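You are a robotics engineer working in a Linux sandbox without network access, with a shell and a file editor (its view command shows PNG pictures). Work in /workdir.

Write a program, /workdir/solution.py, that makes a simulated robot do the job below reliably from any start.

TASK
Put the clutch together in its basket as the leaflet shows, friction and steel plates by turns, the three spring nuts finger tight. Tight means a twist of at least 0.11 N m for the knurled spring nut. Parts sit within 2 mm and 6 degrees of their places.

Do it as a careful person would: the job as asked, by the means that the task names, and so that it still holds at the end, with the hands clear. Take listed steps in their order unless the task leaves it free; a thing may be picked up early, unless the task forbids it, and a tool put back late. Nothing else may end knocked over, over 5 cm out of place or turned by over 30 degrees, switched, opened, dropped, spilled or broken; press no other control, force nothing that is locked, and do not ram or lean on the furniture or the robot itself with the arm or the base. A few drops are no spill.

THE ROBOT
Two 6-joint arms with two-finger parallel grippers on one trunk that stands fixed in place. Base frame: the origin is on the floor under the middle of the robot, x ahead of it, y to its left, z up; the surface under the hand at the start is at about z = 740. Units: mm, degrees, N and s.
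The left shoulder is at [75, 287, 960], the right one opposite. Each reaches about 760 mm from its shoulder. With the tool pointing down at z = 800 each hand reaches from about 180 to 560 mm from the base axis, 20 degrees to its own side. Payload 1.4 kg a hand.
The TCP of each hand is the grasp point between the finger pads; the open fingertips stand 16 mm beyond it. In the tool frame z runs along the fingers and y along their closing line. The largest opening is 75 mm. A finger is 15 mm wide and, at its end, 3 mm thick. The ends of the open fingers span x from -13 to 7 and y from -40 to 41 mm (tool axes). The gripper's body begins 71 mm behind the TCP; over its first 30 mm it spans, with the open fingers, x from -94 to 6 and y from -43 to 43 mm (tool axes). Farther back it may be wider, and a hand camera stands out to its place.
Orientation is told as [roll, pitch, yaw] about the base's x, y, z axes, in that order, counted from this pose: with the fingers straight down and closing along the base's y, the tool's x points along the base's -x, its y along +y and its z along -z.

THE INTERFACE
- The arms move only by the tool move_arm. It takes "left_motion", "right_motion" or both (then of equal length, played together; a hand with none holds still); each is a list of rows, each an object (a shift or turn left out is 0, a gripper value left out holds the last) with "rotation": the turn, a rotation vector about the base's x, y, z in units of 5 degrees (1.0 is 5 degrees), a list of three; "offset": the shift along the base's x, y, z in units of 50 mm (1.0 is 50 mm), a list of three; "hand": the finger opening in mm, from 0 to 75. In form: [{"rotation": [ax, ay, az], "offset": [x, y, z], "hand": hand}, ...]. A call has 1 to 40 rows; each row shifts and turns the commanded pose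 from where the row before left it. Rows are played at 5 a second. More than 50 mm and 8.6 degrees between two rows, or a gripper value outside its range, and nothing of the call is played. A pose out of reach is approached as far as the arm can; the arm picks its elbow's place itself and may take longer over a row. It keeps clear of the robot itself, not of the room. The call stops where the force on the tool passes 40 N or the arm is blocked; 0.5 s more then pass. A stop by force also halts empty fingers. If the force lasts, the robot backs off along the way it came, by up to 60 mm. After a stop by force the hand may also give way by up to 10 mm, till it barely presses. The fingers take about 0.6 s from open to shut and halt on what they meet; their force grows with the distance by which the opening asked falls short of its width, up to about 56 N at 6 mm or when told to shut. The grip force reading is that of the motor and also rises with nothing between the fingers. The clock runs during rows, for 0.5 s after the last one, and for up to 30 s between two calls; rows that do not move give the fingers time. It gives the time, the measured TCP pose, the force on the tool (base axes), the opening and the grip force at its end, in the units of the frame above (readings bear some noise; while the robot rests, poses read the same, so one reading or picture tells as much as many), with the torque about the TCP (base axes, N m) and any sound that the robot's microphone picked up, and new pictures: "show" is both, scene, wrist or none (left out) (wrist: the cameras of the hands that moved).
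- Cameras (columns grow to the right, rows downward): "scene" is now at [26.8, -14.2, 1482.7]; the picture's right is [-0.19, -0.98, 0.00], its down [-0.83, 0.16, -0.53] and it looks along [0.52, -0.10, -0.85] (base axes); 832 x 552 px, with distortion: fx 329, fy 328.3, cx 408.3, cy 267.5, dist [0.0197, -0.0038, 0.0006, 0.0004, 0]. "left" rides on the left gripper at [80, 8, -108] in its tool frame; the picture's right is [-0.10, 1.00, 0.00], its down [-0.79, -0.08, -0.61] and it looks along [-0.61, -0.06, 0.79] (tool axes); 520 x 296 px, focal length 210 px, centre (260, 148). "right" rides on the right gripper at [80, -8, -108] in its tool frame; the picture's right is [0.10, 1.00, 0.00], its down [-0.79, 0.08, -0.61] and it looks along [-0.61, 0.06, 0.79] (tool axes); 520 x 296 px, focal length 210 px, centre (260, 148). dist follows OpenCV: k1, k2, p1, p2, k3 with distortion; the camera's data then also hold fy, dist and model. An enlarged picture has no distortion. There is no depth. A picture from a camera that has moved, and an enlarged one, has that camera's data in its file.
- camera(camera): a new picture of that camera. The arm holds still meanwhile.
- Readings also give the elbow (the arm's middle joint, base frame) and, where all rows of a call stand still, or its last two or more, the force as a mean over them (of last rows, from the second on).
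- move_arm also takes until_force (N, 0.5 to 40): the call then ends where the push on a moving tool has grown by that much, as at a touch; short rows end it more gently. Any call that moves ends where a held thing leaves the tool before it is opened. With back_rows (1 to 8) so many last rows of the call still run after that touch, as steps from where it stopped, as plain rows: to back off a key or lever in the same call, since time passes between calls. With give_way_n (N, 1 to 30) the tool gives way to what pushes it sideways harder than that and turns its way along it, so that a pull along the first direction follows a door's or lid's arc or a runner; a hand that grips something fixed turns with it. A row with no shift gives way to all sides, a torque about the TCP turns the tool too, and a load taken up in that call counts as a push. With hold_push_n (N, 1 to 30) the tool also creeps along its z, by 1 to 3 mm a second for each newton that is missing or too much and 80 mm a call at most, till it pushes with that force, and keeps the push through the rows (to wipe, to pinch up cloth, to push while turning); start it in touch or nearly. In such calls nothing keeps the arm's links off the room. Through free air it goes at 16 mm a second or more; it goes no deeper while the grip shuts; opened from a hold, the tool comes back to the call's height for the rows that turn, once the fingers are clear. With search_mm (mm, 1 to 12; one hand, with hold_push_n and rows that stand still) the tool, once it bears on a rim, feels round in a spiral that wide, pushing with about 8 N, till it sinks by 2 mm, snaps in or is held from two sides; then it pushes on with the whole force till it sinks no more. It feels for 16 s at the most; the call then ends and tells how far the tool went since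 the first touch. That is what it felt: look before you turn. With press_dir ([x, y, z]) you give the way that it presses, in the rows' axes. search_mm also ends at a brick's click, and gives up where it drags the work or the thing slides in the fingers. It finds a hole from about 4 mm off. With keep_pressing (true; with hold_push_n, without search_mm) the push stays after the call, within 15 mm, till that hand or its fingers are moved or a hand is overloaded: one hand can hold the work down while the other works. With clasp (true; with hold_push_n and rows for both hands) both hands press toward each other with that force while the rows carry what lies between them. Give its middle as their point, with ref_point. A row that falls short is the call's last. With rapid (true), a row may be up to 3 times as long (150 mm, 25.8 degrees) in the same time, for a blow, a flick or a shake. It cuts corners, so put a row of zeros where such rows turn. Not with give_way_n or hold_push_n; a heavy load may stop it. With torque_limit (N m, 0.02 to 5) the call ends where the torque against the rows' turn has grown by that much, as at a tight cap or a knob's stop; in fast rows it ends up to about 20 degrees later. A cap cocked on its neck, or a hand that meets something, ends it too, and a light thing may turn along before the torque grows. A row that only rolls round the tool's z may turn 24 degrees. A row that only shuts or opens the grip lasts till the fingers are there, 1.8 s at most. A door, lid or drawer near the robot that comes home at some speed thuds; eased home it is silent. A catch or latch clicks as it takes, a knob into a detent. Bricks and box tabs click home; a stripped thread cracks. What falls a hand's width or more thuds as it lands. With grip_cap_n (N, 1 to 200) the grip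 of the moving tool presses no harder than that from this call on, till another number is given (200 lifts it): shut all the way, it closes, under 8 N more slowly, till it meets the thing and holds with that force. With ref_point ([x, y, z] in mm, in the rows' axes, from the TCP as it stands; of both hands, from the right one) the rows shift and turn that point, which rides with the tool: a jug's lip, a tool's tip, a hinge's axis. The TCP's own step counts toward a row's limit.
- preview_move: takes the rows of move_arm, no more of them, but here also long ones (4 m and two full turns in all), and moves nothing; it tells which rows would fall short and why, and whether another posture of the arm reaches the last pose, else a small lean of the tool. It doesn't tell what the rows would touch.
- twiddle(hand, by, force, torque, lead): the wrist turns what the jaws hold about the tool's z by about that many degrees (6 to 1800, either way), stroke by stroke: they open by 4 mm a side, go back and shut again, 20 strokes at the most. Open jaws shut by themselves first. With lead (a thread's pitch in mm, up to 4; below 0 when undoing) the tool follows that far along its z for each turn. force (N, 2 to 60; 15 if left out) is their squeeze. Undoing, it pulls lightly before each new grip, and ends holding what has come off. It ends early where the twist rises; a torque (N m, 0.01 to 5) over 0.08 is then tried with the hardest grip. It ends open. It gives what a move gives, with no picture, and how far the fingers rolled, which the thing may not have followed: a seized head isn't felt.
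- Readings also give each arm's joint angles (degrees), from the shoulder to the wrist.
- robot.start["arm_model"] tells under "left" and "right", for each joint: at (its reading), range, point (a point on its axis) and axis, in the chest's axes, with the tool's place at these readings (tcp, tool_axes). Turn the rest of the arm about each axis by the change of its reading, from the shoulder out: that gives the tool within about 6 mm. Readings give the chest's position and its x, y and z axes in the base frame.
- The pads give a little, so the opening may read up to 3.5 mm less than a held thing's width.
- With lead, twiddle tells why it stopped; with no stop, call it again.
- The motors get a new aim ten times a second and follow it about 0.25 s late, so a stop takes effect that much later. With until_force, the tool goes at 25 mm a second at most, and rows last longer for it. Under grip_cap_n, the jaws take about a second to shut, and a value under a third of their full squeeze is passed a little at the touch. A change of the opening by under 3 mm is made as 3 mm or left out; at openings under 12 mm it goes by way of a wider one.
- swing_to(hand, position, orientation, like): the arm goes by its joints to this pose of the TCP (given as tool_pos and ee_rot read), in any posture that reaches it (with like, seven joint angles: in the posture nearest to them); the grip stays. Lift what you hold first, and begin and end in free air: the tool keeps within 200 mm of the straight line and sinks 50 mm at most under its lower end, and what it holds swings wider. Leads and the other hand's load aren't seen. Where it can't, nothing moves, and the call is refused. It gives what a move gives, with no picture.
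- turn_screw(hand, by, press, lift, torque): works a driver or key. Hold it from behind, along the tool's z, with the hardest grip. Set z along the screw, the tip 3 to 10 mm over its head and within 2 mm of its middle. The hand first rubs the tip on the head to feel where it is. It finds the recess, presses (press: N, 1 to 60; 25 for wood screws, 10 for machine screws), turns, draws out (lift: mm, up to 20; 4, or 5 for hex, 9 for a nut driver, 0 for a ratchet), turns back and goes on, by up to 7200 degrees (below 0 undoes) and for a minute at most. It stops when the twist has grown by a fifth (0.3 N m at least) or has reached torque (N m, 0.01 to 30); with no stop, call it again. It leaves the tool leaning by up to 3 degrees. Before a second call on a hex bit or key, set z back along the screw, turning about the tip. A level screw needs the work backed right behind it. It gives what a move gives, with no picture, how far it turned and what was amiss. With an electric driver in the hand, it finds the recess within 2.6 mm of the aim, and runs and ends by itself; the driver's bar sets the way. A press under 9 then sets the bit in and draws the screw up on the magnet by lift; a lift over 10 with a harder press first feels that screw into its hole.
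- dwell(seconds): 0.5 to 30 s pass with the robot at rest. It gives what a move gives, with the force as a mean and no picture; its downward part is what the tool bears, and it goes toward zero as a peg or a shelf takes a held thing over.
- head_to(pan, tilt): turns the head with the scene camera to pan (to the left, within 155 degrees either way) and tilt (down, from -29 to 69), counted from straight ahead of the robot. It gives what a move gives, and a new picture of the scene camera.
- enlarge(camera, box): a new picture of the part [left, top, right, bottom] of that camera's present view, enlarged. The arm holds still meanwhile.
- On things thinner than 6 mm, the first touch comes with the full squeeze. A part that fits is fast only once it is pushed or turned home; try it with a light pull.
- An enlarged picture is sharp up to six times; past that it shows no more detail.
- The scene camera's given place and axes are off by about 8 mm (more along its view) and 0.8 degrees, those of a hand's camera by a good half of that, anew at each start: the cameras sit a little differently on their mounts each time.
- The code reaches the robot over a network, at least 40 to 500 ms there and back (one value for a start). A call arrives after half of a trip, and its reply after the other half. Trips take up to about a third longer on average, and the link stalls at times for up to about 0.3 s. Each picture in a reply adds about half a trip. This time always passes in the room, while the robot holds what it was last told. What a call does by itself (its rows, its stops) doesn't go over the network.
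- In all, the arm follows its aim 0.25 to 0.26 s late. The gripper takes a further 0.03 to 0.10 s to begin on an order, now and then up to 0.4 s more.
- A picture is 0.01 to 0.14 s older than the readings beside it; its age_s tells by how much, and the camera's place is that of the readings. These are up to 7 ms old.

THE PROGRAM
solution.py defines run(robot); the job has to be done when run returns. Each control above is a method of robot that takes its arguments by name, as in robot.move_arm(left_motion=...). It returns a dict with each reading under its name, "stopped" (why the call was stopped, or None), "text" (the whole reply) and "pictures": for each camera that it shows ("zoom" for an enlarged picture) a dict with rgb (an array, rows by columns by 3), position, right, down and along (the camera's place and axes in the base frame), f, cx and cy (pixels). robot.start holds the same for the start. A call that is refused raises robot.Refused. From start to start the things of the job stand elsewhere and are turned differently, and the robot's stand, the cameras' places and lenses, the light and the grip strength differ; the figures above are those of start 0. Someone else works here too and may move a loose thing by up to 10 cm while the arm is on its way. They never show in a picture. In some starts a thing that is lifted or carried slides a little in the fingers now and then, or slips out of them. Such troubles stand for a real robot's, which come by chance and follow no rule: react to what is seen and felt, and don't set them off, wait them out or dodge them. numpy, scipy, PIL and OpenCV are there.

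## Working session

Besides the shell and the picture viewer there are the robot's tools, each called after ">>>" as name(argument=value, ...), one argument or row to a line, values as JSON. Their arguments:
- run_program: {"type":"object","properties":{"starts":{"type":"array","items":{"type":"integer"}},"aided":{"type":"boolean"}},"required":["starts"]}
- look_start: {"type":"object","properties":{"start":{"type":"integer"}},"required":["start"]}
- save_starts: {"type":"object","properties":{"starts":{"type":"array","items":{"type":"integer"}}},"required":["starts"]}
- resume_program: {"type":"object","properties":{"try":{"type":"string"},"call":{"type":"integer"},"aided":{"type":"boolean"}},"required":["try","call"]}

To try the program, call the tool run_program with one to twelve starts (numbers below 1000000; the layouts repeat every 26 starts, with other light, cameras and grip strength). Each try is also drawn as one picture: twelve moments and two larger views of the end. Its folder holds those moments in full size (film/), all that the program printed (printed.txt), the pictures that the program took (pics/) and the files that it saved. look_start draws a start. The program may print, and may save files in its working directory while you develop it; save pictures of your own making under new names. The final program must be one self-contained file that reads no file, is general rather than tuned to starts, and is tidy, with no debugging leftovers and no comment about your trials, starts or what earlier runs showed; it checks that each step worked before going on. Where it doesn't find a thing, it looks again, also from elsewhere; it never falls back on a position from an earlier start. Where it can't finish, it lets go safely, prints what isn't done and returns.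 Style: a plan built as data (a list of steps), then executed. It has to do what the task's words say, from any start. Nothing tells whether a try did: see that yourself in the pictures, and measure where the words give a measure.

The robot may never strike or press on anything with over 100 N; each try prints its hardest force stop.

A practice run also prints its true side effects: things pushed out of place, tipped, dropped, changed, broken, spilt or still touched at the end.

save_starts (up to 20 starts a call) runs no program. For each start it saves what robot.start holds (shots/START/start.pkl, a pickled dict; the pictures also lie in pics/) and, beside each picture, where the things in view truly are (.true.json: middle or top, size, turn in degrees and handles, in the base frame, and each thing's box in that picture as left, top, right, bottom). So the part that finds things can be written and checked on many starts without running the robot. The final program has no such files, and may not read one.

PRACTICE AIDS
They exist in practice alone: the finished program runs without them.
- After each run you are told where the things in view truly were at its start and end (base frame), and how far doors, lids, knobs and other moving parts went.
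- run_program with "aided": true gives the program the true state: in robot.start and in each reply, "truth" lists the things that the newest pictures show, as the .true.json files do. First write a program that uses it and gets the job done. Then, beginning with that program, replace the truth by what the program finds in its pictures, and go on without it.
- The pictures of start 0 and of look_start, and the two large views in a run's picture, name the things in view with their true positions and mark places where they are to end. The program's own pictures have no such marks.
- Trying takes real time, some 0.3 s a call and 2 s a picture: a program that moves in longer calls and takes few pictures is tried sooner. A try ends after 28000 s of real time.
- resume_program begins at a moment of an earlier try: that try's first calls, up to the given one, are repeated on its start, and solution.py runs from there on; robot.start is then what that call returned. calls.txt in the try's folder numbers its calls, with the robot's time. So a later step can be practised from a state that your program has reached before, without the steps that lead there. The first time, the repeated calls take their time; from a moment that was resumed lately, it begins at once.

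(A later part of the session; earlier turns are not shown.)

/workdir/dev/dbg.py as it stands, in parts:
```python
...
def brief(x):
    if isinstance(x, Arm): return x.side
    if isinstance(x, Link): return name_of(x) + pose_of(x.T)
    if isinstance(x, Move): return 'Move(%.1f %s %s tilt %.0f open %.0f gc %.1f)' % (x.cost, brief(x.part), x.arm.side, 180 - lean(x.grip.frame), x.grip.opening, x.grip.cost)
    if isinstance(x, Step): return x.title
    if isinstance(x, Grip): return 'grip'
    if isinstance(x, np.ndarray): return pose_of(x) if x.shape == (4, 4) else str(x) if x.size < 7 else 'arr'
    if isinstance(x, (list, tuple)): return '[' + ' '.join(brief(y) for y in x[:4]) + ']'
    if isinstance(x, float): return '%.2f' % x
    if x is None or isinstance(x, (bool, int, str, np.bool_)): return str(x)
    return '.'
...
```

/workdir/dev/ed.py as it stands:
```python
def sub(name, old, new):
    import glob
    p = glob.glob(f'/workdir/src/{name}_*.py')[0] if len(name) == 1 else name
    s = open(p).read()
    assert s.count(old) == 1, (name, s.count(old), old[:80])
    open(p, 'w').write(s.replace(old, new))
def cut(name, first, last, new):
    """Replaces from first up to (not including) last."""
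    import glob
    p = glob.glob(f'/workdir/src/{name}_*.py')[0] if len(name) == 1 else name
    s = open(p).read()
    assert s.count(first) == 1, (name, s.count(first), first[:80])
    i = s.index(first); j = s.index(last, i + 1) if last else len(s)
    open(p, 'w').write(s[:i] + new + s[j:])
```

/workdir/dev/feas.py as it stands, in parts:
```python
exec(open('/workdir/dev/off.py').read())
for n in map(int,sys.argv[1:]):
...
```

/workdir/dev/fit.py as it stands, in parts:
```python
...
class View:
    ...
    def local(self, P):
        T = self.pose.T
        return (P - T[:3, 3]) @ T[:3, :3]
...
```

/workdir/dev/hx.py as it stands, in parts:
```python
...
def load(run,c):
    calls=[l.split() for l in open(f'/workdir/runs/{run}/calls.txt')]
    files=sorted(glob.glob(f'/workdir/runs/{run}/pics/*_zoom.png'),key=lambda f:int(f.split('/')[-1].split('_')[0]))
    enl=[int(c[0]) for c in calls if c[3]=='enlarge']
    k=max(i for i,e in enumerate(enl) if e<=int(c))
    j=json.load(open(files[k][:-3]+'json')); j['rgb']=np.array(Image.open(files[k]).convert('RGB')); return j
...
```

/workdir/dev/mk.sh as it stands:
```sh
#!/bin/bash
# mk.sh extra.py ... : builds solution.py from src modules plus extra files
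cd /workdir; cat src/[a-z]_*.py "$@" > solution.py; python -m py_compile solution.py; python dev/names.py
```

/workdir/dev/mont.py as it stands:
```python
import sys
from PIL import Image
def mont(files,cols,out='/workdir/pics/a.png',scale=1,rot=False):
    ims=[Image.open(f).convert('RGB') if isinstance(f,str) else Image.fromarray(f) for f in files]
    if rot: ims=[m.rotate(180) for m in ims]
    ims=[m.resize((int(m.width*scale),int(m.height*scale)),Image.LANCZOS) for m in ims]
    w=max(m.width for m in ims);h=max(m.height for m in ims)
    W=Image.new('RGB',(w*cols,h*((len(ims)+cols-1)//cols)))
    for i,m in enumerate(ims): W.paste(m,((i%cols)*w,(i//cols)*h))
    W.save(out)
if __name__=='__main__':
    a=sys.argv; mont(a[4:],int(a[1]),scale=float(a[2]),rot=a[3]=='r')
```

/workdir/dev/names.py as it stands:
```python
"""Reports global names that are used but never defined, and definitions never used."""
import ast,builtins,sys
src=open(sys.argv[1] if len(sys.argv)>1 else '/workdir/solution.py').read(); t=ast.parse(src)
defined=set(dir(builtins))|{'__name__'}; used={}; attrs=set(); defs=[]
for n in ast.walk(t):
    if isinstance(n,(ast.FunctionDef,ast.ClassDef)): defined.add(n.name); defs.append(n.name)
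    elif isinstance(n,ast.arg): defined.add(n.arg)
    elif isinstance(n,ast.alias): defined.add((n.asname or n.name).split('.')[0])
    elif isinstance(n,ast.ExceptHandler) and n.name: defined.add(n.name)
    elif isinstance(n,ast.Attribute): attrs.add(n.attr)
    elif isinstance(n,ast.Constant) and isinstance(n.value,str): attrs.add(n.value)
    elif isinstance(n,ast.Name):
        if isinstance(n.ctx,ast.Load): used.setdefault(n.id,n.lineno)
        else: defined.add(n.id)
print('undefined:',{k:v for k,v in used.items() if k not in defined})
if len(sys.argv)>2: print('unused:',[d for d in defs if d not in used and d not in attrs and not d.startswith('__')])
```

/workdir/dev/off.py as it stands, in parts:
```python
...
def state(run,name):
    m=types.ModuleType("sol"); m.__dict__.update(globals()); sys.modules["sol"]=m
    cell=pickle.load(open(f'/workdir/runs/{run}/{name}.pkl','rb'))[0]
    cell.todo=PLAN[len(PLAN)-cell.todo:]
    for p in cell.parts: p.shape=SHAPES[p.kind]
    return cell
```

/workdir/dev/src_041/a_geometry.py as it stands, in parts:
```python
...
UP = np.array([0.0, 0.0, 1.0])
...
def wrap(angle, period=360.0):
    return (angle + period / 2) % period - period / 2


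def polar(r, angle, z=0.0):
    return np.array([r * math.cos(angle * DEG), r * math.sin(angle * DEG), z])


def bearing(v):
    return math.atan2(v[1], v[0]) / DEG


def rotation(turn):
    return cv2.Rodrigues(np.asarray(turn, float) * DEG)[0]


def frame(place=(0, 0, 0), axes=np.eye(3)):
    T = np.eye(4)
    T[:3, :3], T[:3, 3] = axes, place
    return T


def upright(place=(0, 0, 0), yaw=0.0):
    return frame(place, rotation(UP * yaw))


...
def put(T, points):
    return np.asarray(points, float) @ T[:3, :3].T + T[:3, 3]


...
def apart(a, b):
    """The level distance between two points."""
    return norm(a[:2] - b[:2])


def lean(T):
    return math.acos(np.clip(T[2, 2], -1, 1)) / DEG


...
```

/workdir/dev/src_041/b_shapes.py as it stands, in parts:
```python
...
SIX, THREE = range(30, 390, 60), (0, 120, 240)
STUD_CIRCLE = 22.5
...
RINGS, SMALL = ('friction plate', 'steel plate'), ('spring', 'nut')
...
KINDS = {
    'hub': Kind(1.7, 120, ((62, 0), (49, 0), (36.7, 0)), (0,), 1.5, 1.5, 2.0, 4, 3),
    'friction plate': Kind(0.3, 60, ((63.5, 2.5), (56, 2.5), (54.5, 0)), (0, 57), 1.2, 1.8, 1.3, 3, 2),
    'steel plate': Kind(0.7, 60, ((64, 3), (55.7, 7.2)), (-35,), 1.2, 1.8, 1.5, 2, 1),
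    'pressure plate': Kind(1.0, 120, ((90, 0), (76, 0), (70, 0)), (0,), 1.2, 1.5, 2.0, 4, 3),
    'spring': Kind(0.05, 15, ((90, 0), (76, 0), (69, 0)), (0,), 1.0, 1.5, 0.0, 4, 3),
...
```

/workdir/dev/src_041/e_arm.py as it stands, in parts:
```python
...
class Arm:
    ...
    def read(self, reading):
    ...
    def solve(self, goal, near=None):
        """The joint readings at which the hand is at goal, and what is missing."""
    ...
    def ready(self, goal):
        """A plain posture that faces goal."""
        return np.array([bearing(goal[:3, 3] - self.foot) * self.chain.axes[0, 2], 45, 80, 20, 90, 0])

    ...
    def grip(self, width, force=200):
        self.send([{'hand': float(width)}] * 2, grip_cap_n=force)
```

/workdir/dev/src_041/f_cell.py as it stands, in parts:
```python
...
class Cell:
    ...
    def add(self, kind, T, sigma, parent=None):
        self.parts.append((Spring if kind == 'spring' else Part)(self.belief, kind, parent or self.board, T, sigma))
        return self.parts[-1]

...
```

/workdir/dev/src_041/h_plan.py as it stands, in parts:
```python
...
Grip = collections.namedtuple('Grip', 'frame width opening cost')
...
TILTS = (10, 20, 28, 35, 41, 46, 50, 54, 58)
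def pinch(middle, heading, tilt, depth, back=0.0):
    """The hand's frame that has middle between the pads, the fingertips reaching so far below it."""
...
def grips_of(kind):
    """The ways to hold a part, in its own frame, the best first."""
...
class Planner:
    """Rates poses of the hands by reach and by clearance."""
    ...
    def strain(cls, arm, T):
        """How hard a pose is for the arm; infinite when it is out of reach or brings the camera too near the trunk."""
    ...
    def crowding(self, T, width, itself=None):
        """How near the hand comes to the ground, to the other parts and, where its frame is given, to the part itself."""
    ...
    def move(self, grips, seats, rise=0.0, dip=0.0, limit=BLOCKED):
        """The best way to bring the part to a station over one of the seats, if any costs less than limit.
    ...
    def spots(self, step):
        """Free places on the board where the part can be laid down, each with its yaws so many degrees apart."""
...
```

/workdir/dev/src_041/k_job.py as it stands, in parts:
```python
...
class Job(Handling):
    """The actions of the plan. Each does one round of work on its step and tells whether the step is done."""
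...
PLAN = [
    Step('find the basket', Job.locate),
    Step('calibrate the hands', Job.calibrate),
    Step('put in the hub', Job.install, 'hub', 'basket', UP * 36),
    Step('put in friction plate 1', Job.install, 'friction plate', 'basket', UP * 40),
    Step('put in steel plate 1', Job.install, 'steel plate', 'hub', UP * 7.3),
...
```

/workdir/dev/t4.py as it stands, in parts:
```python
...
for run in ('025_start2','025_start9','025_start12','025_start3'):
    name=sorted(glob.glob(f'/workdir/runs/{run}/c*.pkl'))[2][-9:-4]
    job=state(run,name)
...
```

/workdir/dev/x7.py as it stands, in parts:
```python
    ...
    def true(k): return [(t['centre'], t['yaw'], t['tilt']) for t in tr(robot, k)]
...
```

```bash
cd /workdir && cat dev/off.py; ls shots; sed -n 1,70p runs/041_start13/calls.txt | cut -c1-170
```

```text
import os
os.environ['OMP_NUM_THREADS']=os.environ['OPENBLAS_NUM_THREADS']='1'
import glob,pickle,json,time,sys,types
for f in sorted(glob.glob('/workdir/src/[a-z]_*.py')): exec(compile(open(f).read(),f,'exec'))
sys.path.insert(0,'/workdir/dev')
from mont import mont
np.set_printoptions(precision=2, suppress=True, linewidth=200)
NAMES = {'clutch hub': 'hub', 'friction plate': 'friction plate', 'steel clutch plate': 'steel plate', 'pressure plate': 'pressure plate',
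         'clutch spring': 'spring', 'knurled spring nut': 'nut', 'clutch basket': 'basket'}
class Fake:
    def __init__(s,n): s.start=pickle.load(open(f'/workdir/shots/{n}/start.pkl','rb'))
def truth(n):
    out={}
    for c in('scene','left','right'):
        for t in json.load(open(f'/workdir/shots/{n}/pics/000_{c}.true.json'))['things']: out[t['name'],tuple(t['centre'])]=t
    return list(out.values())
def state(run,name):
    m=types.ModuleType("sol"); m.__dict__.update(globals()); sys.modules["sol"]=m
    cell=pickle.load(open(f'/workdir/runs/{run}/{name}.pkl','rb'))[0]
    cell.todo=PLAN[len(PLAN)-cell.todo:]
    for p in cell.parts: p.shape=SHAPES[p.kind]
    return cell
0
1
10
11
12
2
3
4
5
6
7
8
9
1 1.9 s move_arm
2 2.9 s swing_to
3 5.1 s move_arm
4 6.0 s swing_to
5 6.3 s enlarge
6 6.9 s enlarge
7 8.9 s move_arm
8 9.2 s enlarge
9 11.3 s move_arm
10 12.3 s swing_to
11 16.4 s move_arm
12 17.4 s swing_to
13 17.6 s enlarge
14 20.8 s move_arm
15 21.8 s swing_to
16 22.1 s enlarge
17 25.4 s move_arm
18 26.4 s swing_to
19 26.7 s enlarge
20 28.1 s move_arm
21 28.4 s enlarge
22 33.2 s move_arm
23 34.2 s swing_to
24 38.4 s move_arm
25 39.4 s swing_to
26 39.7 s enlarge
27 42.4 s move_arm
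28 43.5 s swing_to
29 43.8 s enlarge
30 47.0 s move_arm
31 48.0 s swing_to
32 48.4 s enlarge
33 53.4 s move_arm
34 54.4 s swing_to
35 54.7 s enlarge
36 57.1 s enlarge
37 63.5 s enlarge
38 69.7 s enlarge
39 73.3 s enlarge
40 76.4 s enlarge
41 80.0 s enlarge
42 83.3 s enlarge
43 87.0 s enlarge
44 88.3 s enlarge
45 89.8 s enlarge
46 91.1 s enlarge
47 93.4 s enlarge
48 95.5 s enlarge
49 98.5 s move_arm
50 99.7 s move_arm
51 100.0 s enlarge
52 102.5 s enlarge
53 108.7 s enlarge
54 114.8 s enlarge
55 117.7 s enlarge
56 120.8 s enlarge
57 124.6 s enlarge
58 127.5 s enlarge
59 130.8 s enlarge
60 132.0 s enlarge
61 133.3 s enlarge
62 134.5 s enlarge
63 136.3 s enlarge
64 138.1 s enlarge
65 140.8 s move_arm
66 142.0 s move_arm
67 142.2 s enlarge
68 144.2 s enlarge
69 149.9 s enlarge
70 155.7 s enlarge
```

>>> save_starts(
  starts=[13,14,15,16,17,18,19,20,21,22,23,24],
)

```text
shots/13: start.pkl, pics/000_scene.true.json, pics/000_right.true.json, pics/000_left.true.json
shots/14: start.pkl, pics/000_scene.true.json, pics/000_right.true.json, pics/000_left.true.json
shots/15: start.pkl, pics/000_scene.true.json, pics/000_right.true.json, pics/000_left.true.json
shots/16: start.pkl, pics/000_scene.true.json, pics/000_right.true.json, pics/000_left.true.json
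shots/17: start.pkl, pics/000_scene.true.json, pics/000_right.true.json, pics/000_left.true.json
shots/18: start.pkl, pics/000_scene.true.json, pics/000_right.true.json, pics/000_left.true.json
shots/19: start.pkl, pics/000_scene.true.json, pics/000_right.true.json, pics/000_left.true.json
shots/20: start.pkl, pics/000_scene.true.json, pics/000_right.true.json, pics/000_left.true.json
shots/21: start.pkl, pics/000_scene.true.json, pics/000_right.true.json, pics/000_left.true.json
shots/22: start.pkl, pics/000_scene.true.json, pics/000_right.true.json, pics/000_left.true.json
shots/23: start.pkl, pics/000_scene.true.json, pics/000_right.true.json, pics/000_left.true.json
shots/24: start.pkl, pics/000_scene.true.json, pics/000_right.true.json, pics/000_left.true.json
```

```bash
cd /workdir && cat > dev/z1.py <<'E'
del PLAN[3:]
Job.MISHAPS = 1
E
dev/mk.sh dev/dbg.py dev/z1.py; python - <<'E'
import json
for t in json.load(open('shots/13/pics/000_scene.true.json'))['things']: print({k:v for k,v in t.items()})
E
python dev/mont.py 2 1 2 runs/041_start13/pics/04[4568]_zoom.png
```

```text
undefined: {}
{'name': 'clutch hub', 'centre': [717.0, 50.0, 774.0], 'size': [106.0, 106.0, 51.0], 'yaw': -102.0, 'tilt': 9, 'foot_top_z': [738.0, 809.0], 'box': [310, 197, 355, 235]}
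{'name': 'friction plate', 'centre': [630.0, 205.0, 760.0], 'size': [119.0, 109.0, 4.0], 'yaw': -90.0, 'tilt': 0, 'foot_top_z': [758.0, 761.0], 'box': [234, 233, 291, 275]}
{'name': 'steel clutch plate', 'centre': [630.0, -255.0, 759.0], 'size': [108.0, 108.0, 2.0], 'yaw': -90.0, 'tilt': 0, 'foot_top_z': [758.0, 760.0], 'box': [443, 212, 486, 249]}
{'name': 'friction plate', 'centre': [465.0, 205.0, 760.0], 'size': [119.0, 109.0, 4.0], 'yaw': -90.0, 'tilt': 0, 'foot_top_z': [758.0, 761.0], 'box': [228, 294, 291, 346]}
{'name': 'steel clutch plate', 'centre': [630.0, -405.0, 759.0], 'size': [108.0, 108.0, 2.0], 'yaw': -90.0, 'tilt': 0, 'foot_top_z': [758.0, 760.0]}
{'name': 'friction plate', 'centre': [465.0, 55.0, 760.0], 'size': [119.0, 109.0, 4.0], 'yaw': -90.0, 'tilt': 0, 'foot_top_z': [758.0, 761.0], 'box': [306, 285, 366, 335]}
{'name': 'pressure plate', 'centre': [403.0, -418.0, 759.0], 'size': [107.0, 107.0, 20.0], 'yaw': 71.0, 'tilt': 0, 'foot_top_z': [749.0, 769.0], 'box': [542, 284, 596, 330]}
{'name': 'clutch spring', 'centre': [495.0, -140.0, 759.0], 'size': [15.0, 15.0, 20.0], 'yaw': 55.0, 'tilt': 0, 'foot_top_z': [749.0, 769.0], 'box': [425, 279, 432, 290]}
{'name': 'clutch spring', 'centre': [529.0, -244.0, 759.0], 'size': [15.0, 15.0, 20.0], 'yaw': -94.0, 'tilt': 0, 'foot_top_z': [749.0, 769.0], 'box': [469, 260, 476, 271]}
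{'name': 'clutch spring', 'centre': [496.0, -303.0, 759.0], 'size': [15.0, 15.0, 20.0], 'yaw': 25.0, 'tilt': 0, 'foot_top_z': [749.0, 769.0]}
{'name': 'knurled spring nut', 'centre': [445.0, -148.0, 755.0], 'size': [18.0, 18.0, 13.0], 'yaw': -84.0, 'tilt': 0, 'foot_top_z': [749.0, 762.0], 'box': [432, 300, 441, 310]}
{'name': 'knurled spring nut', 'centre': [403.0, -199.0, 755.0], 'size': [18.0, 18.0, 13.0], 'yaw': 17.0, 'tilt': 0, 'foot_top_z': [749.0, 762.0], 'box': [461, 314, 471, 325]}
{'name': 'knurled spring nut', 'centre': [433.0, -319.0, 755.0], 'size': [18.0, 18.0, 13.0], 'yaw': 147.0, 'tilt': 0, 'foot_top_z': [749.0, 762.0], 'box': [513, 294, 524, 305]}
{'name': 'clutch parts board', 'centre': [545.0, -100.0, 749.0], 'size': [760.0, 330.0, 18.0], 'yaw': -90.0, 'tilt': 0, 'foot_top_z': [740.0, 758.0], 'box': [218, 205, 602, 369]}
{'name': 'clutch basket', 'centre': [615.0, -100.0, 778.0], 'size': [136.0, 136.0, 59.0], 'yaw': -90.0, 'tilt': 0, 'foot_top_z': [749.0, 808.0], 'box': [368, 208, 436, 272]}
```

>>> run_program(
  starts=[13,39,65,91],
)

```text
start 13: the program ran to its end; ended at 75 s after 41 calls; force stops 0; side effects: none; picture: runs/043_start13/film.png
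truly, at the start (base frame, mm): clutch hub middle [717.0, 50.0, 774.0], turned -102.0 degrees; friction plate middle [630.0, 205.0, 760.0], turned -90.0 degrees; steel clutch plate middle [630.0, -255.0, 759.0], turned -90.0 degrees; friction plate middle [465.0, 205.0, 760.0], turned -90.0 degrees; steel clutch plate middle [630.0, -405.0, 759.0], turned -90.0 degrees; friction plate middle [465.0, 55.0, 760.0], turned -90.0 degrees; pressure plate middle [403.0, -418.0, 759.0], turned 71.0 degrees; clutch spring middle [495.0, -140.0, 759.0], turned 55.0 degrees; clutch spring middle [529.0, -244.0, 759.0], turned -94.0 degrees; clutch spring middle [496.0, -303.0, 759.0], turned 25.0 degrees; knurled spring nut middle [445.0, -148.0, 755.0], turned -84.0 degrees; knurled spring nut middle [403.0, -199.0, 755.0], turned 17.0 degrees; knurled spring nut middle [433.0, -319.0, 755.0], turned 147.0 degrees; clutch parts board middle [545.0, -100.0, 749.0], turned -90.0 degrees; clutch basket middle [615.0, -100.0, 778.0], turned -90.0 degrees
truly, at the end (base frame, mm): clutch hub middle [717.0, 50.0, 774.0], turned -102.0 degrees; friction plate middle [630.0, 205.0, 760.0], turned -90.0 degrees; steel clutch plate middle [630.0, -255.0, 759.0], turned -90.0 degrees; friction plate middle [465.0, 205.0, 760.0], turned -90.0 degrees; steel clutch plate middle [630.0, -405.0, 759.0], turned -90.0 degrees; friction plate middle [465.0, 55.0, 760.0], turned -90.0 degrees; pressure plate middle [403.0, -418.0, 759.0], turned 71.0 degrees; clutch spring middle [495.0, -140.0, 759.0], turned 55.0 degrees; clutch spring middle [529.0, -244.0, 759.0], turned -94.0 degrees; clutch spring middle [496.0, -303.0, 759.0], turned 25.0 degrees; knurled spring nut middle [445.0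, -148.0, 755.0], turned -84.0 degrees; knurled spring nut middle [403.0, -199.0, 755.0], turned 17.0 degrees; knurled spring nut middle [433.0, -319.0, 755.0], turned 147.0 degrees
Done: find the basket
Done: calibrate the hands
put in the hub: no hub is found that can be taken
Not done: put in the hub

start 39: the program ran to its end; ended at 68 s after 39 calls; force stops 0; side effects: none; picture: runs/043_start39/film.png
truly, at the start (base frame, mm): clutch hub middle [717.0, 50.0, 774.0], turned -102.0 degrees; friction plate middle [630.0, 205.0, 760.0], turned -90.0 degrees; steel clutch plate middle [630.0, -255.0, 759.0], turned -90.0 degrees; friction plate middle [465.0, 205.0, 760.0], turned -90.0 degrees; steel clutch plate middle [630.0, -405.0, 759.0], turned -90.0 degrees; friction plate middle [465.0, 55.0, 760.0], turned -90.0 degrees; pressure plate middle [403.0, -418.0, 759.0], turned 71.0 degrees; clutch spring middle [495.0, -140.0, 759.0], turned 55.0 degrees; clutch spring middle [529.0, -244.0, 759.0], turned -94.0 degrees; clutch spring middle [496.0, -303.0, 759.0], turned 25.0 degrees; knurled spring nut middle [445.0, -148.0, 755.0], turned -84.0 degrees; knurled spring nut middle [403.0, -199.0, 755.0], turned 17.0 degrees; knurled spring nut middle [433.0, -319.0, 755.0], turned 147.0 degrees; clutch parts board middle [545.0, -100.0, 749.0], turned -90.0 degrees; clutch basket middle [615.0, -100.0, 778.0], turned -90.0 degrees
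truly, at the end (base frame, mm): clutch hub middle [717.0, 50.0, 774.0], turned -102.0 degrees; friction plate middle [630.0, 205.0, 760.0], turned -90.0 degrees; steel clutch plate middle [630.0, -255.0, 759.0], turned -90.0 degrees; friction plate middle [465.0, 205.0, 760.0], turned -90.0 degrees; steel clutch plate middle [630.0, -405.0, 759.0], turned -90.0 degrees; friction plate middle [465.0, 55.0, 760.0], turned -90.0 degrees; pressure plate middle [403.0, -418.0, 759.0], turned 71.0 degrees; clutch spring middle [495.0, -140.0, 759.0], turned 55.0 degrees; clutch spring middle [529.0, -244.0, 759.0], turned -94.0 degrees; clutch spring middle [496.0, -303.0, 759.0], turned 25.0 degrees; knurled spring nut middle [445.0, -148.0, 755.0], turned -84.0 degrees; knurled spring nut middle [403.0, -199.0, 755.0], turned 17.0 degrees; knurled spring nut middle [433.0, -319.0, 755.0], turned 147.0 degrees
Done: find the basket
Done: calibrate the hands
put in the hub: no hub is found that can be taken
Not done: put in the hub

start 65: the program ran to its end; ended at 67 s after 38 calls; force stops 0; side effects: none; picture: runs/043_start65/film.png
truly, at the start (base frame, mm): clutch hub middle [717.0, 50.0, 774.0], turned -102.0 degrees; friction plate middle [630.0, 205.0, 760.0], turned -90.0 degrees; steel clutch plate middle [630.0, -255.0, 759.0], turned -90.0 degrees; friction plate middle [465.0, 205.0, 760.0], turned -90.0 degrees; steel clutch plate middle [630.0, -405.0, 759.0], turned -90.0 degrees; friction plate middle [465.0, 55.0, 760.0], turned -90.0 degrees; pressure plate middle [403.0, -418.0, 759.0], turned 71.0 degrees; clutch spring middle [495.0, -140.0, 759.0], turned 55.0 degrees; clutch spring middle [529.0, -244.0, 759.0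], turned -94.0 degrees; clutch spring middle [496.0, -303.0, 759.0], turned 25.0 degrees; knurled spring nut middle [445.0, -148.0, 755.0], turned -84.0 degrees; knurled spring nut middle [403.0, -199.0, 755.0], turned 17.0 degrees; knurled spring nut middle [433.0, -319.0, 755.0], turned 147.0 degrees; clutch parts board middle [545.0, -100.0, 749.0], turned -90.0 degrees; clutch basket middle [615.0, -100.0, 778.0], turned -90.0 degrees
truly, at the end (base frame, mm): clutch hub middle [717.0, 50.0, 774.0], turned -102.0 degrees; friction plate middle [630.0, 205.0, 760.0], turned -90.0 degrees; steel clutch plate middle [630.0, -255.0, 759.0], turned -90.0 degrees; friction plate middle [465.0, 205.0, 760.0], turned -90.0 degrees; steel clutch plate middle [630.0, -405.0, 759.0], turned -90.0 degrees; friction plate middle [465.0, 55.0, 760.0], turned -90.0 degrees; pressure plate middle [403.0, -418.0, 759.0], turned 71.0 degrees; clutch spring middle [495.0, -140.0, 759.0], turned 55.0 degrees; clutch spring middle [529.0, -244.0, 759.0], turned -94.0 degrees; clutch spring middle [496.0, -303.0, 759.0], turned 25.0 degrees; knurled spring nut middle [445.0, -148.0, 755.0], turned -84.0 degrees; knurled spring nut middle [403.0, -199.0, 755.0], turned 17.0 degrees; knurled spring nut middle [433.0, -319.0, 755.0], turned 147.0 degrees
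Done: find the basket
Done: calibrate the hands
put in the hub: no hub is found that can be taken
Not done: put in the hub

start 91: the program ran to its end; ended at 62 s after 40 calls; force stops 0; side effects: none; picture: runs/043_start91/film.png
truly, at the start (base frame, mm): clutch hub middle [717.0, 50.0, 774.0], turned -102.0 degrees; friction plate middle [630.0, 205.0, 760.0], turned -90.0 degrees; steel clutch plate middle [630.0, -255.0, 759.0], turned -90.0 degrees; friction plate middle [465.0, 205.0, 760.0], turned -90.0 degrees; steel clutch plate middle [630.0, -405.0, 759.0], turned -90.0 degrees; friction plate middle [465.0, 55.0, 760.0], turned -90.0 degrees; pressure plate middle [403.0, -418.0, 759.0], turned 71.0 degrees; clutch spring middle [495.0, -140.0, 759.0], turned 55.0 degrees; clutch spring middle [529.0, -244.0, 759.0], turned -94.0 degrees; clutch spring middle [496.0, -303.0, 759.0], turned 25.0 degrees; knurled spring nut middle [445.0, -148.0, 755.0], turned -84.0 degrees; knurled spring nut middle [403.0, -199.0, 755.0], turned 17.0 degrees; knurled spring nut middle [433.0, -319.0, 755.0], turned 147.0 degrees; clutch parts board middle [545.0, -100.0, 749.0], turned -90.0 degrees; clutch basket middle [615.0, -100.0, 778.0], turned -90.0 degrees
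truly, at the end (base frame, mm): clutch hub middle [717.0, 50.0, 774.0], turned -102.0 degrees; friction plate middle [630.0, 205.0, 760.0], turned -90.0 degrees; steel clutch plate middle [630.0, -255.0, 759.0], turned -90.0 degrees; friction plate middle [465.0, 205.0, 760.0], turned -90.0 degrees; steel clutch plate middle [630.0, -405.0, 759.0], turned -90.0 degrees; friction plate middle [465.0, 55.0, 760.0], turned -90.0 degrees; pressure plate middle [403.0, -418.0, 759.0], turned 71.0 degrees; clutch spring middle [495.0, -140.0, 759.0], turned 55.0 degrees; clutch spring middle [529.0, -244.0, 759.0], turned -94.0 degrees; clutch spring middle [496.0, -303.0, 759.0], turned 25.0 degrees; knurled spring nut middle [445.0, -148.0, 755.0], turned -84.0 degrees; knurled spring nut middle [403.0, -199.0, 755.0], turned 17.0 degrees; knurled spring nut middle [433.0, -319.0, 755.0], turned 147.0 degrees
Done: find the basket
Done: calibrate the hands
put in the hub: no hub is found that can be taken
Not done: put in the hub
```

```bash
cd /workdir && for s in 13 39 65 91; do echo == $s; grep -E "STOCK hub|relay|best of.* hub" runs/043_start$s/log.txt; done; ls runs/043_start13/*.pkl; cat > dev/z2.py <<'E'
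exec(open('/workdir/dev/off.py').read())
for s in (13,39,65,91):
    run=f'043_start{s}'
    name=sorted(glob.glob(f'/workdir/runs/{run}/c*.pkl'))[-1].split('/')[-1][:-4]
    cell=state(run,name)
    B=cell.basket.T
    # true offset from the basket
    d=np.array([717-615,50+100,0.0])
    R=rotation([0,9,0])@rotation(UP*-102)
    mid=cell.basket.place+d+UP*(774-749)
    T=frame(mid-R@(UP*25.2),R)
    hub=cell.add('hub',T,[1]*6)
    P=Planner(cell,hub)
    print(s,cell.basket.place,hub.place)
    for arm in cell.arms:
        for i,g in enumerate(grips_of('hub')):
            H=hub.T@g.frame
            swing = wrap(bearing(H[:3, 1]) - 90 - bearing(H[:3, 3] - arm.foot))
            if abs(swing)>60: continue
            q,miss=arm.solve(H,arm.ready(H))
            if s==13 or miss<3: print('  ',arm.side,'tilt %.0f'%(180-lean(g.frame)),'abs %.0f'%(180-lean(H)),'swing %.0f'%swing,'wrist %.0f'%apart(put(H, UP * -150), arm.foot),'miss %.1f'%miss,q,'strain %.1f'%Planner.strain(arm,H),'crowd',P.crowding(H,g.opening,hub.T))
E
python dev/z2.py
```

```text
== 13
    54 c36    best of 2 hub 0.19 (615.7 -245.0 747.1 | -1.9 lean 0.1) 0.6s
    54 c37    best of 2 hub 0.18 (620.8 209.1 746.6 | 7.9 lean 0.2) 0.6s
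    54 c38    best of 2 hub 0.19 (615.9 -393.4 746.9 | -0.4 lean 0.2) 0.6s
    54 c39    best of 2 hub 0.50 (702.7 58.3 749.1 | -12.3 lean 9.1) 0.4s
    54 c39    best of 16 hub 0.51 (702.8 58.4 748.9 | 107.6 lean 9.1) 4.2s
    54 c39   STOCK hub(702.8 58.1 748.9 | 107.6 lean 9.1) 0.51
    54 c39  relay [hub(702.8 58.1 748.9 | 107.6 lean 9.1)]
    54 c39  relay -> False
== 39
    55 c36    best of 2 hub 0.21 (604.5 -267.7 745.2 | -2.0 lean 0.1) 0.7s
    55 c37    best of 2 hub 0.52 (697.7 33.3 746.7 | -13.6 lean 9.3) 0.5s
    55 c37    best of 16 hub 0.53 (697.9 33.3 746.5 | 106.1 lean 9.3) 3.5s
    55 c37   STOCK hub(697.8 32.9 746.6 | 106.1 lean 9.3) 0.53
    55 c37  relay [hub(697.8 32.9 746.6 | 106.1 lean 9.3)]
    55 c37  relay -> False
== 65
    57 c36    best of 2 hub 0.56 (710.7 30.5 751.9 | -13.6 lean 9.1) 0.5s
    57 c36    best of 16 hub 0.56 (711.1 30.5 751.6 | -13.7 lean 9.1) 3.8s
    57 c36   STOCK hub(710.9 30.5 751.6 | -13.7 lean 9.1) 0.56
    57 c36  relay [hub(710.9 30.5 751.6 | -13.7 lean 9.1)]
    57 c36  relay -> False
== 91
    47 c36    best of 2 hub 0.17 (627.6 216.1 748.2 | -3.6 lean 0.2) 0.6s
    47 c37    best of 2 hub 0.19 (627.4 -244.6 747.5 | 0.9 lean 0.2) 0.6s
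    47 c38    best of 2 hub 0.51 (712.1 59.5 749.6 | -12.0 lean 8.9) 0.5s
    47 c38    best of 16 hub 0.51 (712.1 59.5 749.6 | 108.0 lean 8.9) 4.0s
    47 c38   STOCK hub(712.2 59.3 749.6 | 107.9 lean 8.9) 0.51
    47 c38  relay [hub(712.2 59.3 749.6 | 107.9 lean 8.9)]
    47 c38  relay -> False
runs/043_start13/c0000.pkl
runs/043_start13/c0006.pkl
runs/043_start13/c0032.pkl
13 [606.36 -92.3  747.13] [704.42  57.7  747.24]
   left tilt 28 abs 22 swing -21 wrist 656 miss 99.9 [ 18.85  81.82  22.35  38.13  76.16 -16.21] strain inf crowd 0.5
   left tilt 28 abs 20 swing 39 wrist 649 miss 94.6 [ 22.39  80.67  22.35  44.32 102.6   35.44] strain inf crowd 0.5
   left tilt 20 abs 15 swing -21 wrist 676 miss 120.3 [ 19.56  81.27  22.35  41.74  78.7  -17.58] strain inf crowd 0.5
   left tilt 20 abs 12 swing 39 wrist 665 miss 112.0 [21.13 80.3  22.35 47.33 97.94 37.03] strain inf crowd 0.5
   left tilt 35 abs 29 swing -21 wrist 639 miss 82.8 [ 18.24  82.48  22.35  34.57  73.95 -14.97] strain inf crowd 0.5
   left tilt 35 abs 27 swing 39 wrist 636 miss 79.9 [ 23.46  81.2   22.35  41.27 106.71  33.99] strain inf crowd 0.5
   left tilt 10 abs 7 swing -21 wrist 701 miss 146.2 [ 20.46  80.8   22.35  45.87  81.91 -19.36] strain inf crowd 0.5
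   left tilt 10 abs 3 swing 39 wrist 686 miss 134.0 [19.59 80.12 22.35 50.69 92.17 39.13] strain inf crowd 0.5
   left tilt 41 abs 35 swing -21 wrist 626 miss 68.3 [ 17.72  83.18  22.34  31.26  72.05 -13.87] strain inf crowd 0.5
   left tilt 41 abs 33 swing 39 wrist 625 miss 67.5 [ 24.4   81.81  22.35  38.39 110.29  32.7 ] strain inf crowd 0.5
   left tilt 46 abs 40 swing -21 wrist 616 miss 56.5 [ 17.29  83.85  22.34  28.29  70.45 -12.91] strain inf crowd 0.5
   left tilt 46 abs 38 swing 39 wrist 617 miss 57.4 [ 25.19  82.44  22.35  35.75 113.33  31.57] strain inf crowd 0.5
   left tilt 50 abs 44 swing -21 wrist 608 miss 47.2 [ 16.94  84.47  22.34  25.74  69.15 -12.1 ] strain inf crowd 0.5
   left tilt 50 abs 42 swing 39 wrist 611 miss 49.5 [ 25.83  83.02  22.35  33.44 115.79  30.6 ] strain inf crowd 0.5
   left tilt 54 abs 48 swing -21 wrist 601 miss 38.1 [ 16.58  85.17  22.34  22.99  67.85 -11.24] strain inf crowd 0.5
   left tilt 54 abs 45 swing 39 wrist 605 miss 41.8 [ 26.47  83.69  22.35  30.93 118.29  29.54] strain inf crowd 0.5
   left tilt 58 abs 52 swing -21 wrist 595 miss 29.4 [ 16.23  85.96  22.34  19.99  66.55 -10.3 ] strain inf crowd 0.5
   left tilt 58 abs 49 swing 39 wrist 600 miss 34.4 [ 27.1   84.46  22.34  28.15 120.8   28.36] strain inf crowd 0.5
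   right tilt 28 abs 20 swing -11 wrist 677 miss 109.8 [28.76 82.21 21.65 34.08 93.36  9.3 ] strain inf crowd 0.5
   right tilt 28 abs 27 swing 49 wrist 722 miss 136.3 [ 26.28  83.09  21.65  34.25  68.85 -40.49] strain inf crowd 0.5
   right tilt 20 abs 12 swing -11 wrist 698 miss 131.1 [28.42 81.71 21.65 37.61 92.    9.72] strain inf crowd 0.5
   right tilt 20 abs 20 swing 49 wrist 735 miss 150.9 [ 27.85  82.38  21.65  37.87  73.98 -43.73] strain inf crowd 0.5
   right tilt 35 abs 27 swing -11 wrist 660 miss 91.9 [29.06 82.81 21.64 30.64 94.57  8.94] strain inf crowd 0.5
   right tilt 35 abs 34 swing 49 wrist 711 miss 124.1 [ 25.19  83.95  21.65  30.52  64.47 -37.46] strain inf crowd 0.5
   right tilt 10 abs 3 swing -11 wrist 726 miss 158.2 [28.01 81.27 21.65 41.71 90.33 10.3 ] strain inf crowd 0.5
   right tilt 10 abs 12 swing 48 wrist 753 miss 169.2 [ 29.55  81.83  21.65  41.7   80.56 -47.72] strain inf crowd 0.5
   right tilt 41 abs 33 swing -11 wrist 646 miss 76.8 [29.33 83.44 21.64 27.47 95.64  8.63] strain inf crowd 0.5
   right tilt 41 abs 40 swing 49 wrist 702 miss 113.8 [ 24.28  84.84  21.64  26.9   60.8  -34.7 ] strain inf crowd 1.0
   right tilt 46 abs 38 swing -11 wrist 635 miss 64.5 [29.56 84.05 21.64 24.67 96.55  8.36] strain inf crowd 0.5
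   right tilt 46 abs 45 swing 49 wrist 695 miss 105.4 [ 23.54  85.71  21.64  23.54  57.82 -32.25] strain inf crowd 30.5
   right tilt 50 abs 42 swing -11 wrist 627 miss 54.8 [29.75 84.6  21.64 22.27 97.31  8.13] strain inf crowd 0.5
   right tilt 50 abs 49 swing 49 wrist 690 miss 98.9 [ 22.96  86.49  21.64  20.59  55.5  -30.15] strain inf crowd 30.5
   right tilt 54 abs 45 swing -11 wrist 619 miss 45.3 [29.95 85.22 21.64 19.72 98.09  7.89] strain inf crowd 0.5
   right tilt 54 abs 53 swing 49 wrist 685 miss 92.7 [ 22.42  87.35  21.64  17.38  53.27 -27.9 ] strain inf crowd 30.5
   right tilt 58 abs 49 swing -11 wrist 612 miss 36.2 [30.15 85.93 21.64 16.98 98.9   7.62] strain inf crowd 0.5
   right tilt 58 abs 57 swing 49 wrist 681 miss 86.7 [ 21.9   88.29  21.64  13.88  51.14 -25.49] strain inf crowd 30.5
39 [ 598.32 -114.82  745.25] [696.38  35.18 745.36]
65 [ 611.14 -117.77  750.26] [709.2   32.23 750.37]
91 [616.64 -91.6  747.84] [714.69  58.4  747.95]
```

```bash
cd /workdir && cat > dev/z2.py <<'E'
exec(open('/workdir/dev/off.py').read())
seen={13:(702.8,58.1,748.9,-12.3),39:(697.8,32.9,746.6,-13.9),65:(710.9,30.5,751.6,-13.7),91:(712.2,59.3,749.6,-12.1)}
def case(s):
    run=f'043_start{s}'
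    name=sorted(glob.glob(f'/workdir/runs/{run}/c*.pkl'))[-1].split('/')[-1][:-4]
    cell=state(run,name)
    hub=cell.add('hub',frame(seen[s][:3],rotation([0,9,0])@rotation(UP*seen[s][3])),[1]*6)
    return cell,hub
if __name__=='__main__':
  for s in seen:
    cell,hub=case(s)
    P=Planner(cell,hub)
    print(s,cell.basket.place,hub.place)
    for tilt in (54,58,62,66,70,74):
      for label,gs in (('pair30',[Grip(pinch(polar(11.25 if k % 2 else -11.25, 60 * k, 30), 60 * k, tilt, 6), 48, 60, 0) for k in range(6)]),
                       ('one33',[Grip(pinch(polar(22.5, a, 33), h, tilt, 6), 9, 21, 0) for a in THREE for h in range(0,360,15)]),
                       ('one33b',[Grip(pinch(polar(22.5, a, 33), h, tilt, 4, 2), 9, 21, 0) for a in THREE for h in range(0,360,15)]),):
        res=[]
        for arm in cell.arms:
          for g in gs:
            H=hub.T@g.frame
            swing = wrap(bearing(H[:3, 1]) - 90 - bearing(H[:3, 3] - arm.foot))
            if abs(swing)>40: continue
            q,miss=arm.solve(H,arm.ready(H))
            res.append((miss-q[2]/10,arm.side,'abs %.0f'%(180-lean(H)),'swing %.0f'%swing,'miss %.1f'%miss,q.round(1),'strain %.1f'%Planner.strain(arm,H),'crowd',P.crowding(H,g.opening,hub.T)))
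        if s in (13,65): print('  ',tilt,label,*min(res,key=lambda r:r[0])[1:])
  print(cell.arms[0].chain.range)
E
python dev/z2.py
```

```text
13 [606.36 -92.3  747.13] [702.8  58.1 748.9]
   54 pair30 left abs 45 swing 9 miss 17.6 [21.2 83.3 22.3 27.5 93.5  7.9] strain inf crowd 0.5
   54 one33 left abs 45 swing 7 miss 16.1 [19.4 82.9 22.3 28.  92.2  6.7] strain inf crowd 0.5
   54 one33b left abs 45 swing 7 miss 14.5 [19.4 82.6 22.3 28.7 92.3  6.7] strain inf crowd 0.5
   58 pair30 left abs 49 swing 9 miss 7.9 [21.3 83.9 22.3 24.9 94.2  7.7] strain inf crowd 0.5
   58 one33 left abs 49 swing 7 miss 6.3 [19.5 83.6 22.3 25.4 92.8  6.6] strain inf crowd 0.0
   58 one33b left abs 49 swing 7 miss 4.5 [19.5 83.2 22.3 26.1 92.8  6.6] strain inf crowd 0.5
   62 pair30 left abs 53 swing 9 miss 0.0 [21.5 82.2 27.5 19.  94.9  7.6] strain 6.3 crowd 0.5
   62 one33 left abs 53 swing 7 miss 0.0 [19.6 80.  31.6 17.  93.4  6.4] strain 3.7 crowd 0.0
   62 one33b left abs 53 swing 7 miss 0.0 [19.7 77.6 35.9 15.1 93.4  6.5] strain 1.8 crowd 0.5
   66 pair30 left abs 57 swing 9 miss 0.0 [21.8 76.1 43.1  5.5 95.6  7.3] strain 0.4 crowd 0.5
   66 one33 left abs 57 swing 7 miss 0.0 [19.9 74.7 45.6  4.4 94.   6.2] strain 0.2 crowd 0.0
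   66 one33b left abs 57 swing 7 miss 0.0 [19.9 72.7 49.   2.9 94.   6.3] strain 0.0 crowd 0.5
   70 pair30 left abs 61 swing 8 miss 0.0 [22.  73.2 52.4 -4.9 96.2  6.9] strain 0.0 crowd 0.5
   70 one33 left abs 61 swing 7 miss 0.0 [20.1 71.9 54.5 -5.9 94.6  6. ] strain 0.0 crowd 0.0
   70 one33b left abs 61 swing 7 miss 0.0 [20.1 70.2 57.5 -7.1 94.6  6. ] strain 0.0 crowd 0.0
   74 pair30 left abs 65 swing 8 miss 0.0 [ 22.2  72.2  58.1 -13.7  96.8   6.5] strain 0.0 crowd inf
   74 one33 left abs 65 swing 7 miss 0.0 [ 20.2  71.2  59.7 -14.4  95.1   5.6] strain 0.0 crowd inf
   74 one33b left abs 65 swing 7 miss 0.0 [ 20.3  69.6  62.6 -15.5  95.1   5.7] strain 0.0 crowd inf
39 [ 598.32 -114.82  745.25] [697.8  32.9 746.6]
65 [ 611.14 -117.77  750.26] [710.9  30.5 751.6]
   54 pair30 left abs 45 swing 9 miss 16.8 [21.  83.4 22.3 27.5 93.2  7.9] strain inf crowd 0.5
   54 one33 left abs 45 swing 7 miss 15.2 [19.2 83.1 22.3 28.1 92.   6.7] strain inf crowd 0.5
   54 one33b left abs 45 swing 7 miss 13.7 [19.2 82.7 22.3 28.7 92.   6.7] strain inf crowd 0.5
   58 pair30 left abs 49 swing 9 miss 7.1 [21.2 84.  22.3 24.9 94.   7.8] strain inf crowd 0.5
   58 one33 left abs 49 swing 7 miss 5.4 [19.3 83.7 22.3 25.4 92.6  6.6] strain inf crowd 0.0
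   58 one33b left abs 49 swing 7 miss 3.6 [19.3 83.3 22.3 26.2 92.6  6.7] strain inf crowd 0.5
   62 pair30 left abs 53 swing 9 miss 0.0 [21.4 81.4 29.6 17.7 94.7  7.6] strain 4.9 crowd 0.5
   62 one33 left abs 53 swing 7 miss 0.0 [19.5 79.3 33.3 15.9 93.2  6.5] strain 2.8 crowd 0.0
   62 one33b left abs 53 swing 7 miss 0.0 [19.5 77.1 37.2 14.2 93.2  6.5] strain 1.4 crowd 0.5
   66 pair30 left abs 57 swing 9 miss 0.0 [21.6 75.9 43.7  5.1 95.4  7.3] strain 0.4 crowd 0.5
   66 one33 left abs 57 swing 7 miss 0.0 [19.8 74.5 46.   4.1 93.8  6.3] strain 0.2 crowd 0.0
   66 one33b left abs 57 swing 7 miss 0.0 [19.8 72.8 48.9  2.9 93.9  6.3] strain 0.0 crowd 0.5
   70 pair30 left abs 61 swing 9 miss 0.0 [21.9 73.5 51.9 -4.7 96.1  7. ] strain 0.0 crowd 0.5
   70 one33 left abs 61 swing 7 miss 0.0 [19.9 72.3 53.8 -5.6 94.4  6. ] strain 0.0 crowd 0.0
   70 one33b left abs 61 swing 7 miss 0.0 [20.  70.7 56.6 -6.7 94.4  6. ] strain 0.0 crowd 0.0
   74 pair30 left abs 65 swing 9 miss 0.0 [ 22.   72.7  57.3 -13.3  96.7   6.5] strain 0.0 crowd inf
   74 one33 left abs 65 swing 7 miss 0.0 [ 20.1  71.6  58.9 -14.   94.9   5.7] strain 0.0 crowd inf
   74 one33b left abs 65 swing 7 miss 0.0 [ 20.1  69.9  61.8 -15.2  94.9   5.7] strain 0.0 crowd inf
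91 [616.64 -91.6  747.84] [712.2  59.3 749.6]
[[-146.  171.]
 [ -86.  116.]
 [  21.  173.]
 [ -86.   86.]
 [   4.  176.]
 [-116.  116.]]
```

```bash
cd /workdir && grep -n "EMPTY" src/*.py && PYTHONPATH=dev python - <<'E'
from ed import sub
sub('h',"""    for tilt in TILTS + (-20,) * (kind in SMALL):""","""    for tilt in TILTS + (-20,) * (kind in SMALL) + (62, 66, 70) * (kind == 'hub'):""")
sub('h',"""60 * k, tilt, 6), 48, 60, cost) for k in range(6)]
""","""60 * k, tilt, 6), 48, 60, cost) for k in range(6)]
            for stud, swing in itertools.product(THREE, range(-45, 46, 15)):
                grips.append(Grip(pinch(polar(STUD_CIRCLE, stud, 31), stud + 180 + swing, tilt, 6), 9, 23, cost + 4))
""")
sub('i',"""PADS, EMPTY = np.array([1.0, 0.0, 12.0]), 8.0""","""PADS, GIVE = np.array([1.0, 0.0, 12.0]), 8.0""")
sub('i',"""PADS, GIVE = np.array([1.0, 0.0, 12.0]), 8.0""","""PADS, EMPTY = np.array([1.0, 0.0, 12.0]), 8.0""")
E
grep -h "grip (0,)" runs/040_*/log.txt runs/034_*/log.txt runs/032_*/log.txt | awk '{print int($(NF-1))}' | sort -n | uniq -c; grep -h -B6 -A6 "slipped out" runs/0[23]*/log.txt runs/040*/log.txt | cut -c1-160 | head -80
cat > dev/z3.py <<'E'
exec(open('/workdir/dev/z2.py').read().split("if __name__")[0])
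step=PLAN[2]; kind=KINDS['hub']
def plan(cell,hub):
    seats = [cell.basket.T @ upright(step.place, turn) for turn in range(0, 360, kind.period)]
    t=time.time(); m=Planner(cell,hub).move(grips_of('hub'),seats,kind.stations[-1][0]-36,0)
    how='direct'
    if not m: p=Planner(cell,hub); m=p.move(grips_of('hub'),p.spots(15)); how='relay'
    return 'none' if not m else '%s %s tilt %.0f w%d cost %.1f'%(how,m.arm.side[0],180-lean(m.grip.frame),m.grip.width,m.cost)
for s in seen:
    cell,hub=case(s); print(s,plan(cell,hub))
cell,hub=case(13); T0=hub.local.copy()
for dx in (0,10,20,30,40):
    out=[]
    for yaw in (0,30,60,90):
        hub.local=frame([dx,0,-dx*0.16])@T0@upright(yaw=yaw); out.append(plan(cell,hub))
    print(dx,' | '.join(out))
E
python dev/z3.py
```

```text
src/i_handle.py:6:    PADS, EMPTY = np.array([1.0, 0.0, 12.0]), 8.0
src/i_handle.py:19:        if held and arm.width < self.EMPTY:
src/i_handle.py:149:                if arm.held and arm.width > self.EMPTY:
     54 13
     92 14
      2 15
    109 16
     80 17
     47 18
     70 19
     15 46
     23 47
13 direct l tilt 66 w48 cost 5.8
39 direct l tilt 66 w48 cost 5.7
65 direct l tilt 66 w48 cost 5.8
91 direct l tilt 66 w48 cost 5.9
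0 direct l tilt 66 w48 cost 5.8 | direct l tilt 62 w9 cost 8.1 | direct l tilt 62 w9 cost 8.3 | direct l tilt 70 w9 cost 10.5
10 direct l tilt 70 w48 cost 6.7 | direct l tilt 66 w9 cost 8.6 | direct l tilt 66 w9 cost 8.8 | direct l tilt 70 w9 cost 12.9
20 direct l tilt 70 w48 cost 12.0 | direct l tilt 70 w9 cost 9.4 | direct l tilt 70 w9 cost 9.6 | none
30 none | direct l tilt 70 w9 cost 14.4 | direct l tilt 70 w9 cost 12.5 | none
40 none | none | none | none
```

```bash
cd /workdir && PYTHONPATH=dev python - <<'E'
from ed import sub
sub('i',"""PADS, EMPTY = np.array([1.0, 0.0, 12.0]), 8.0""","""PADS, EMPTY = np.array([1.0, 0.0, 12.0]), 5.0""")
E
cat > dev/z1.py <<'E'
del PLAN[3:]
Job.MISHAPS = 3
E
dev/mk.sh dev/dbg.py dev/z1.py
```

```text
undefined: {}
```

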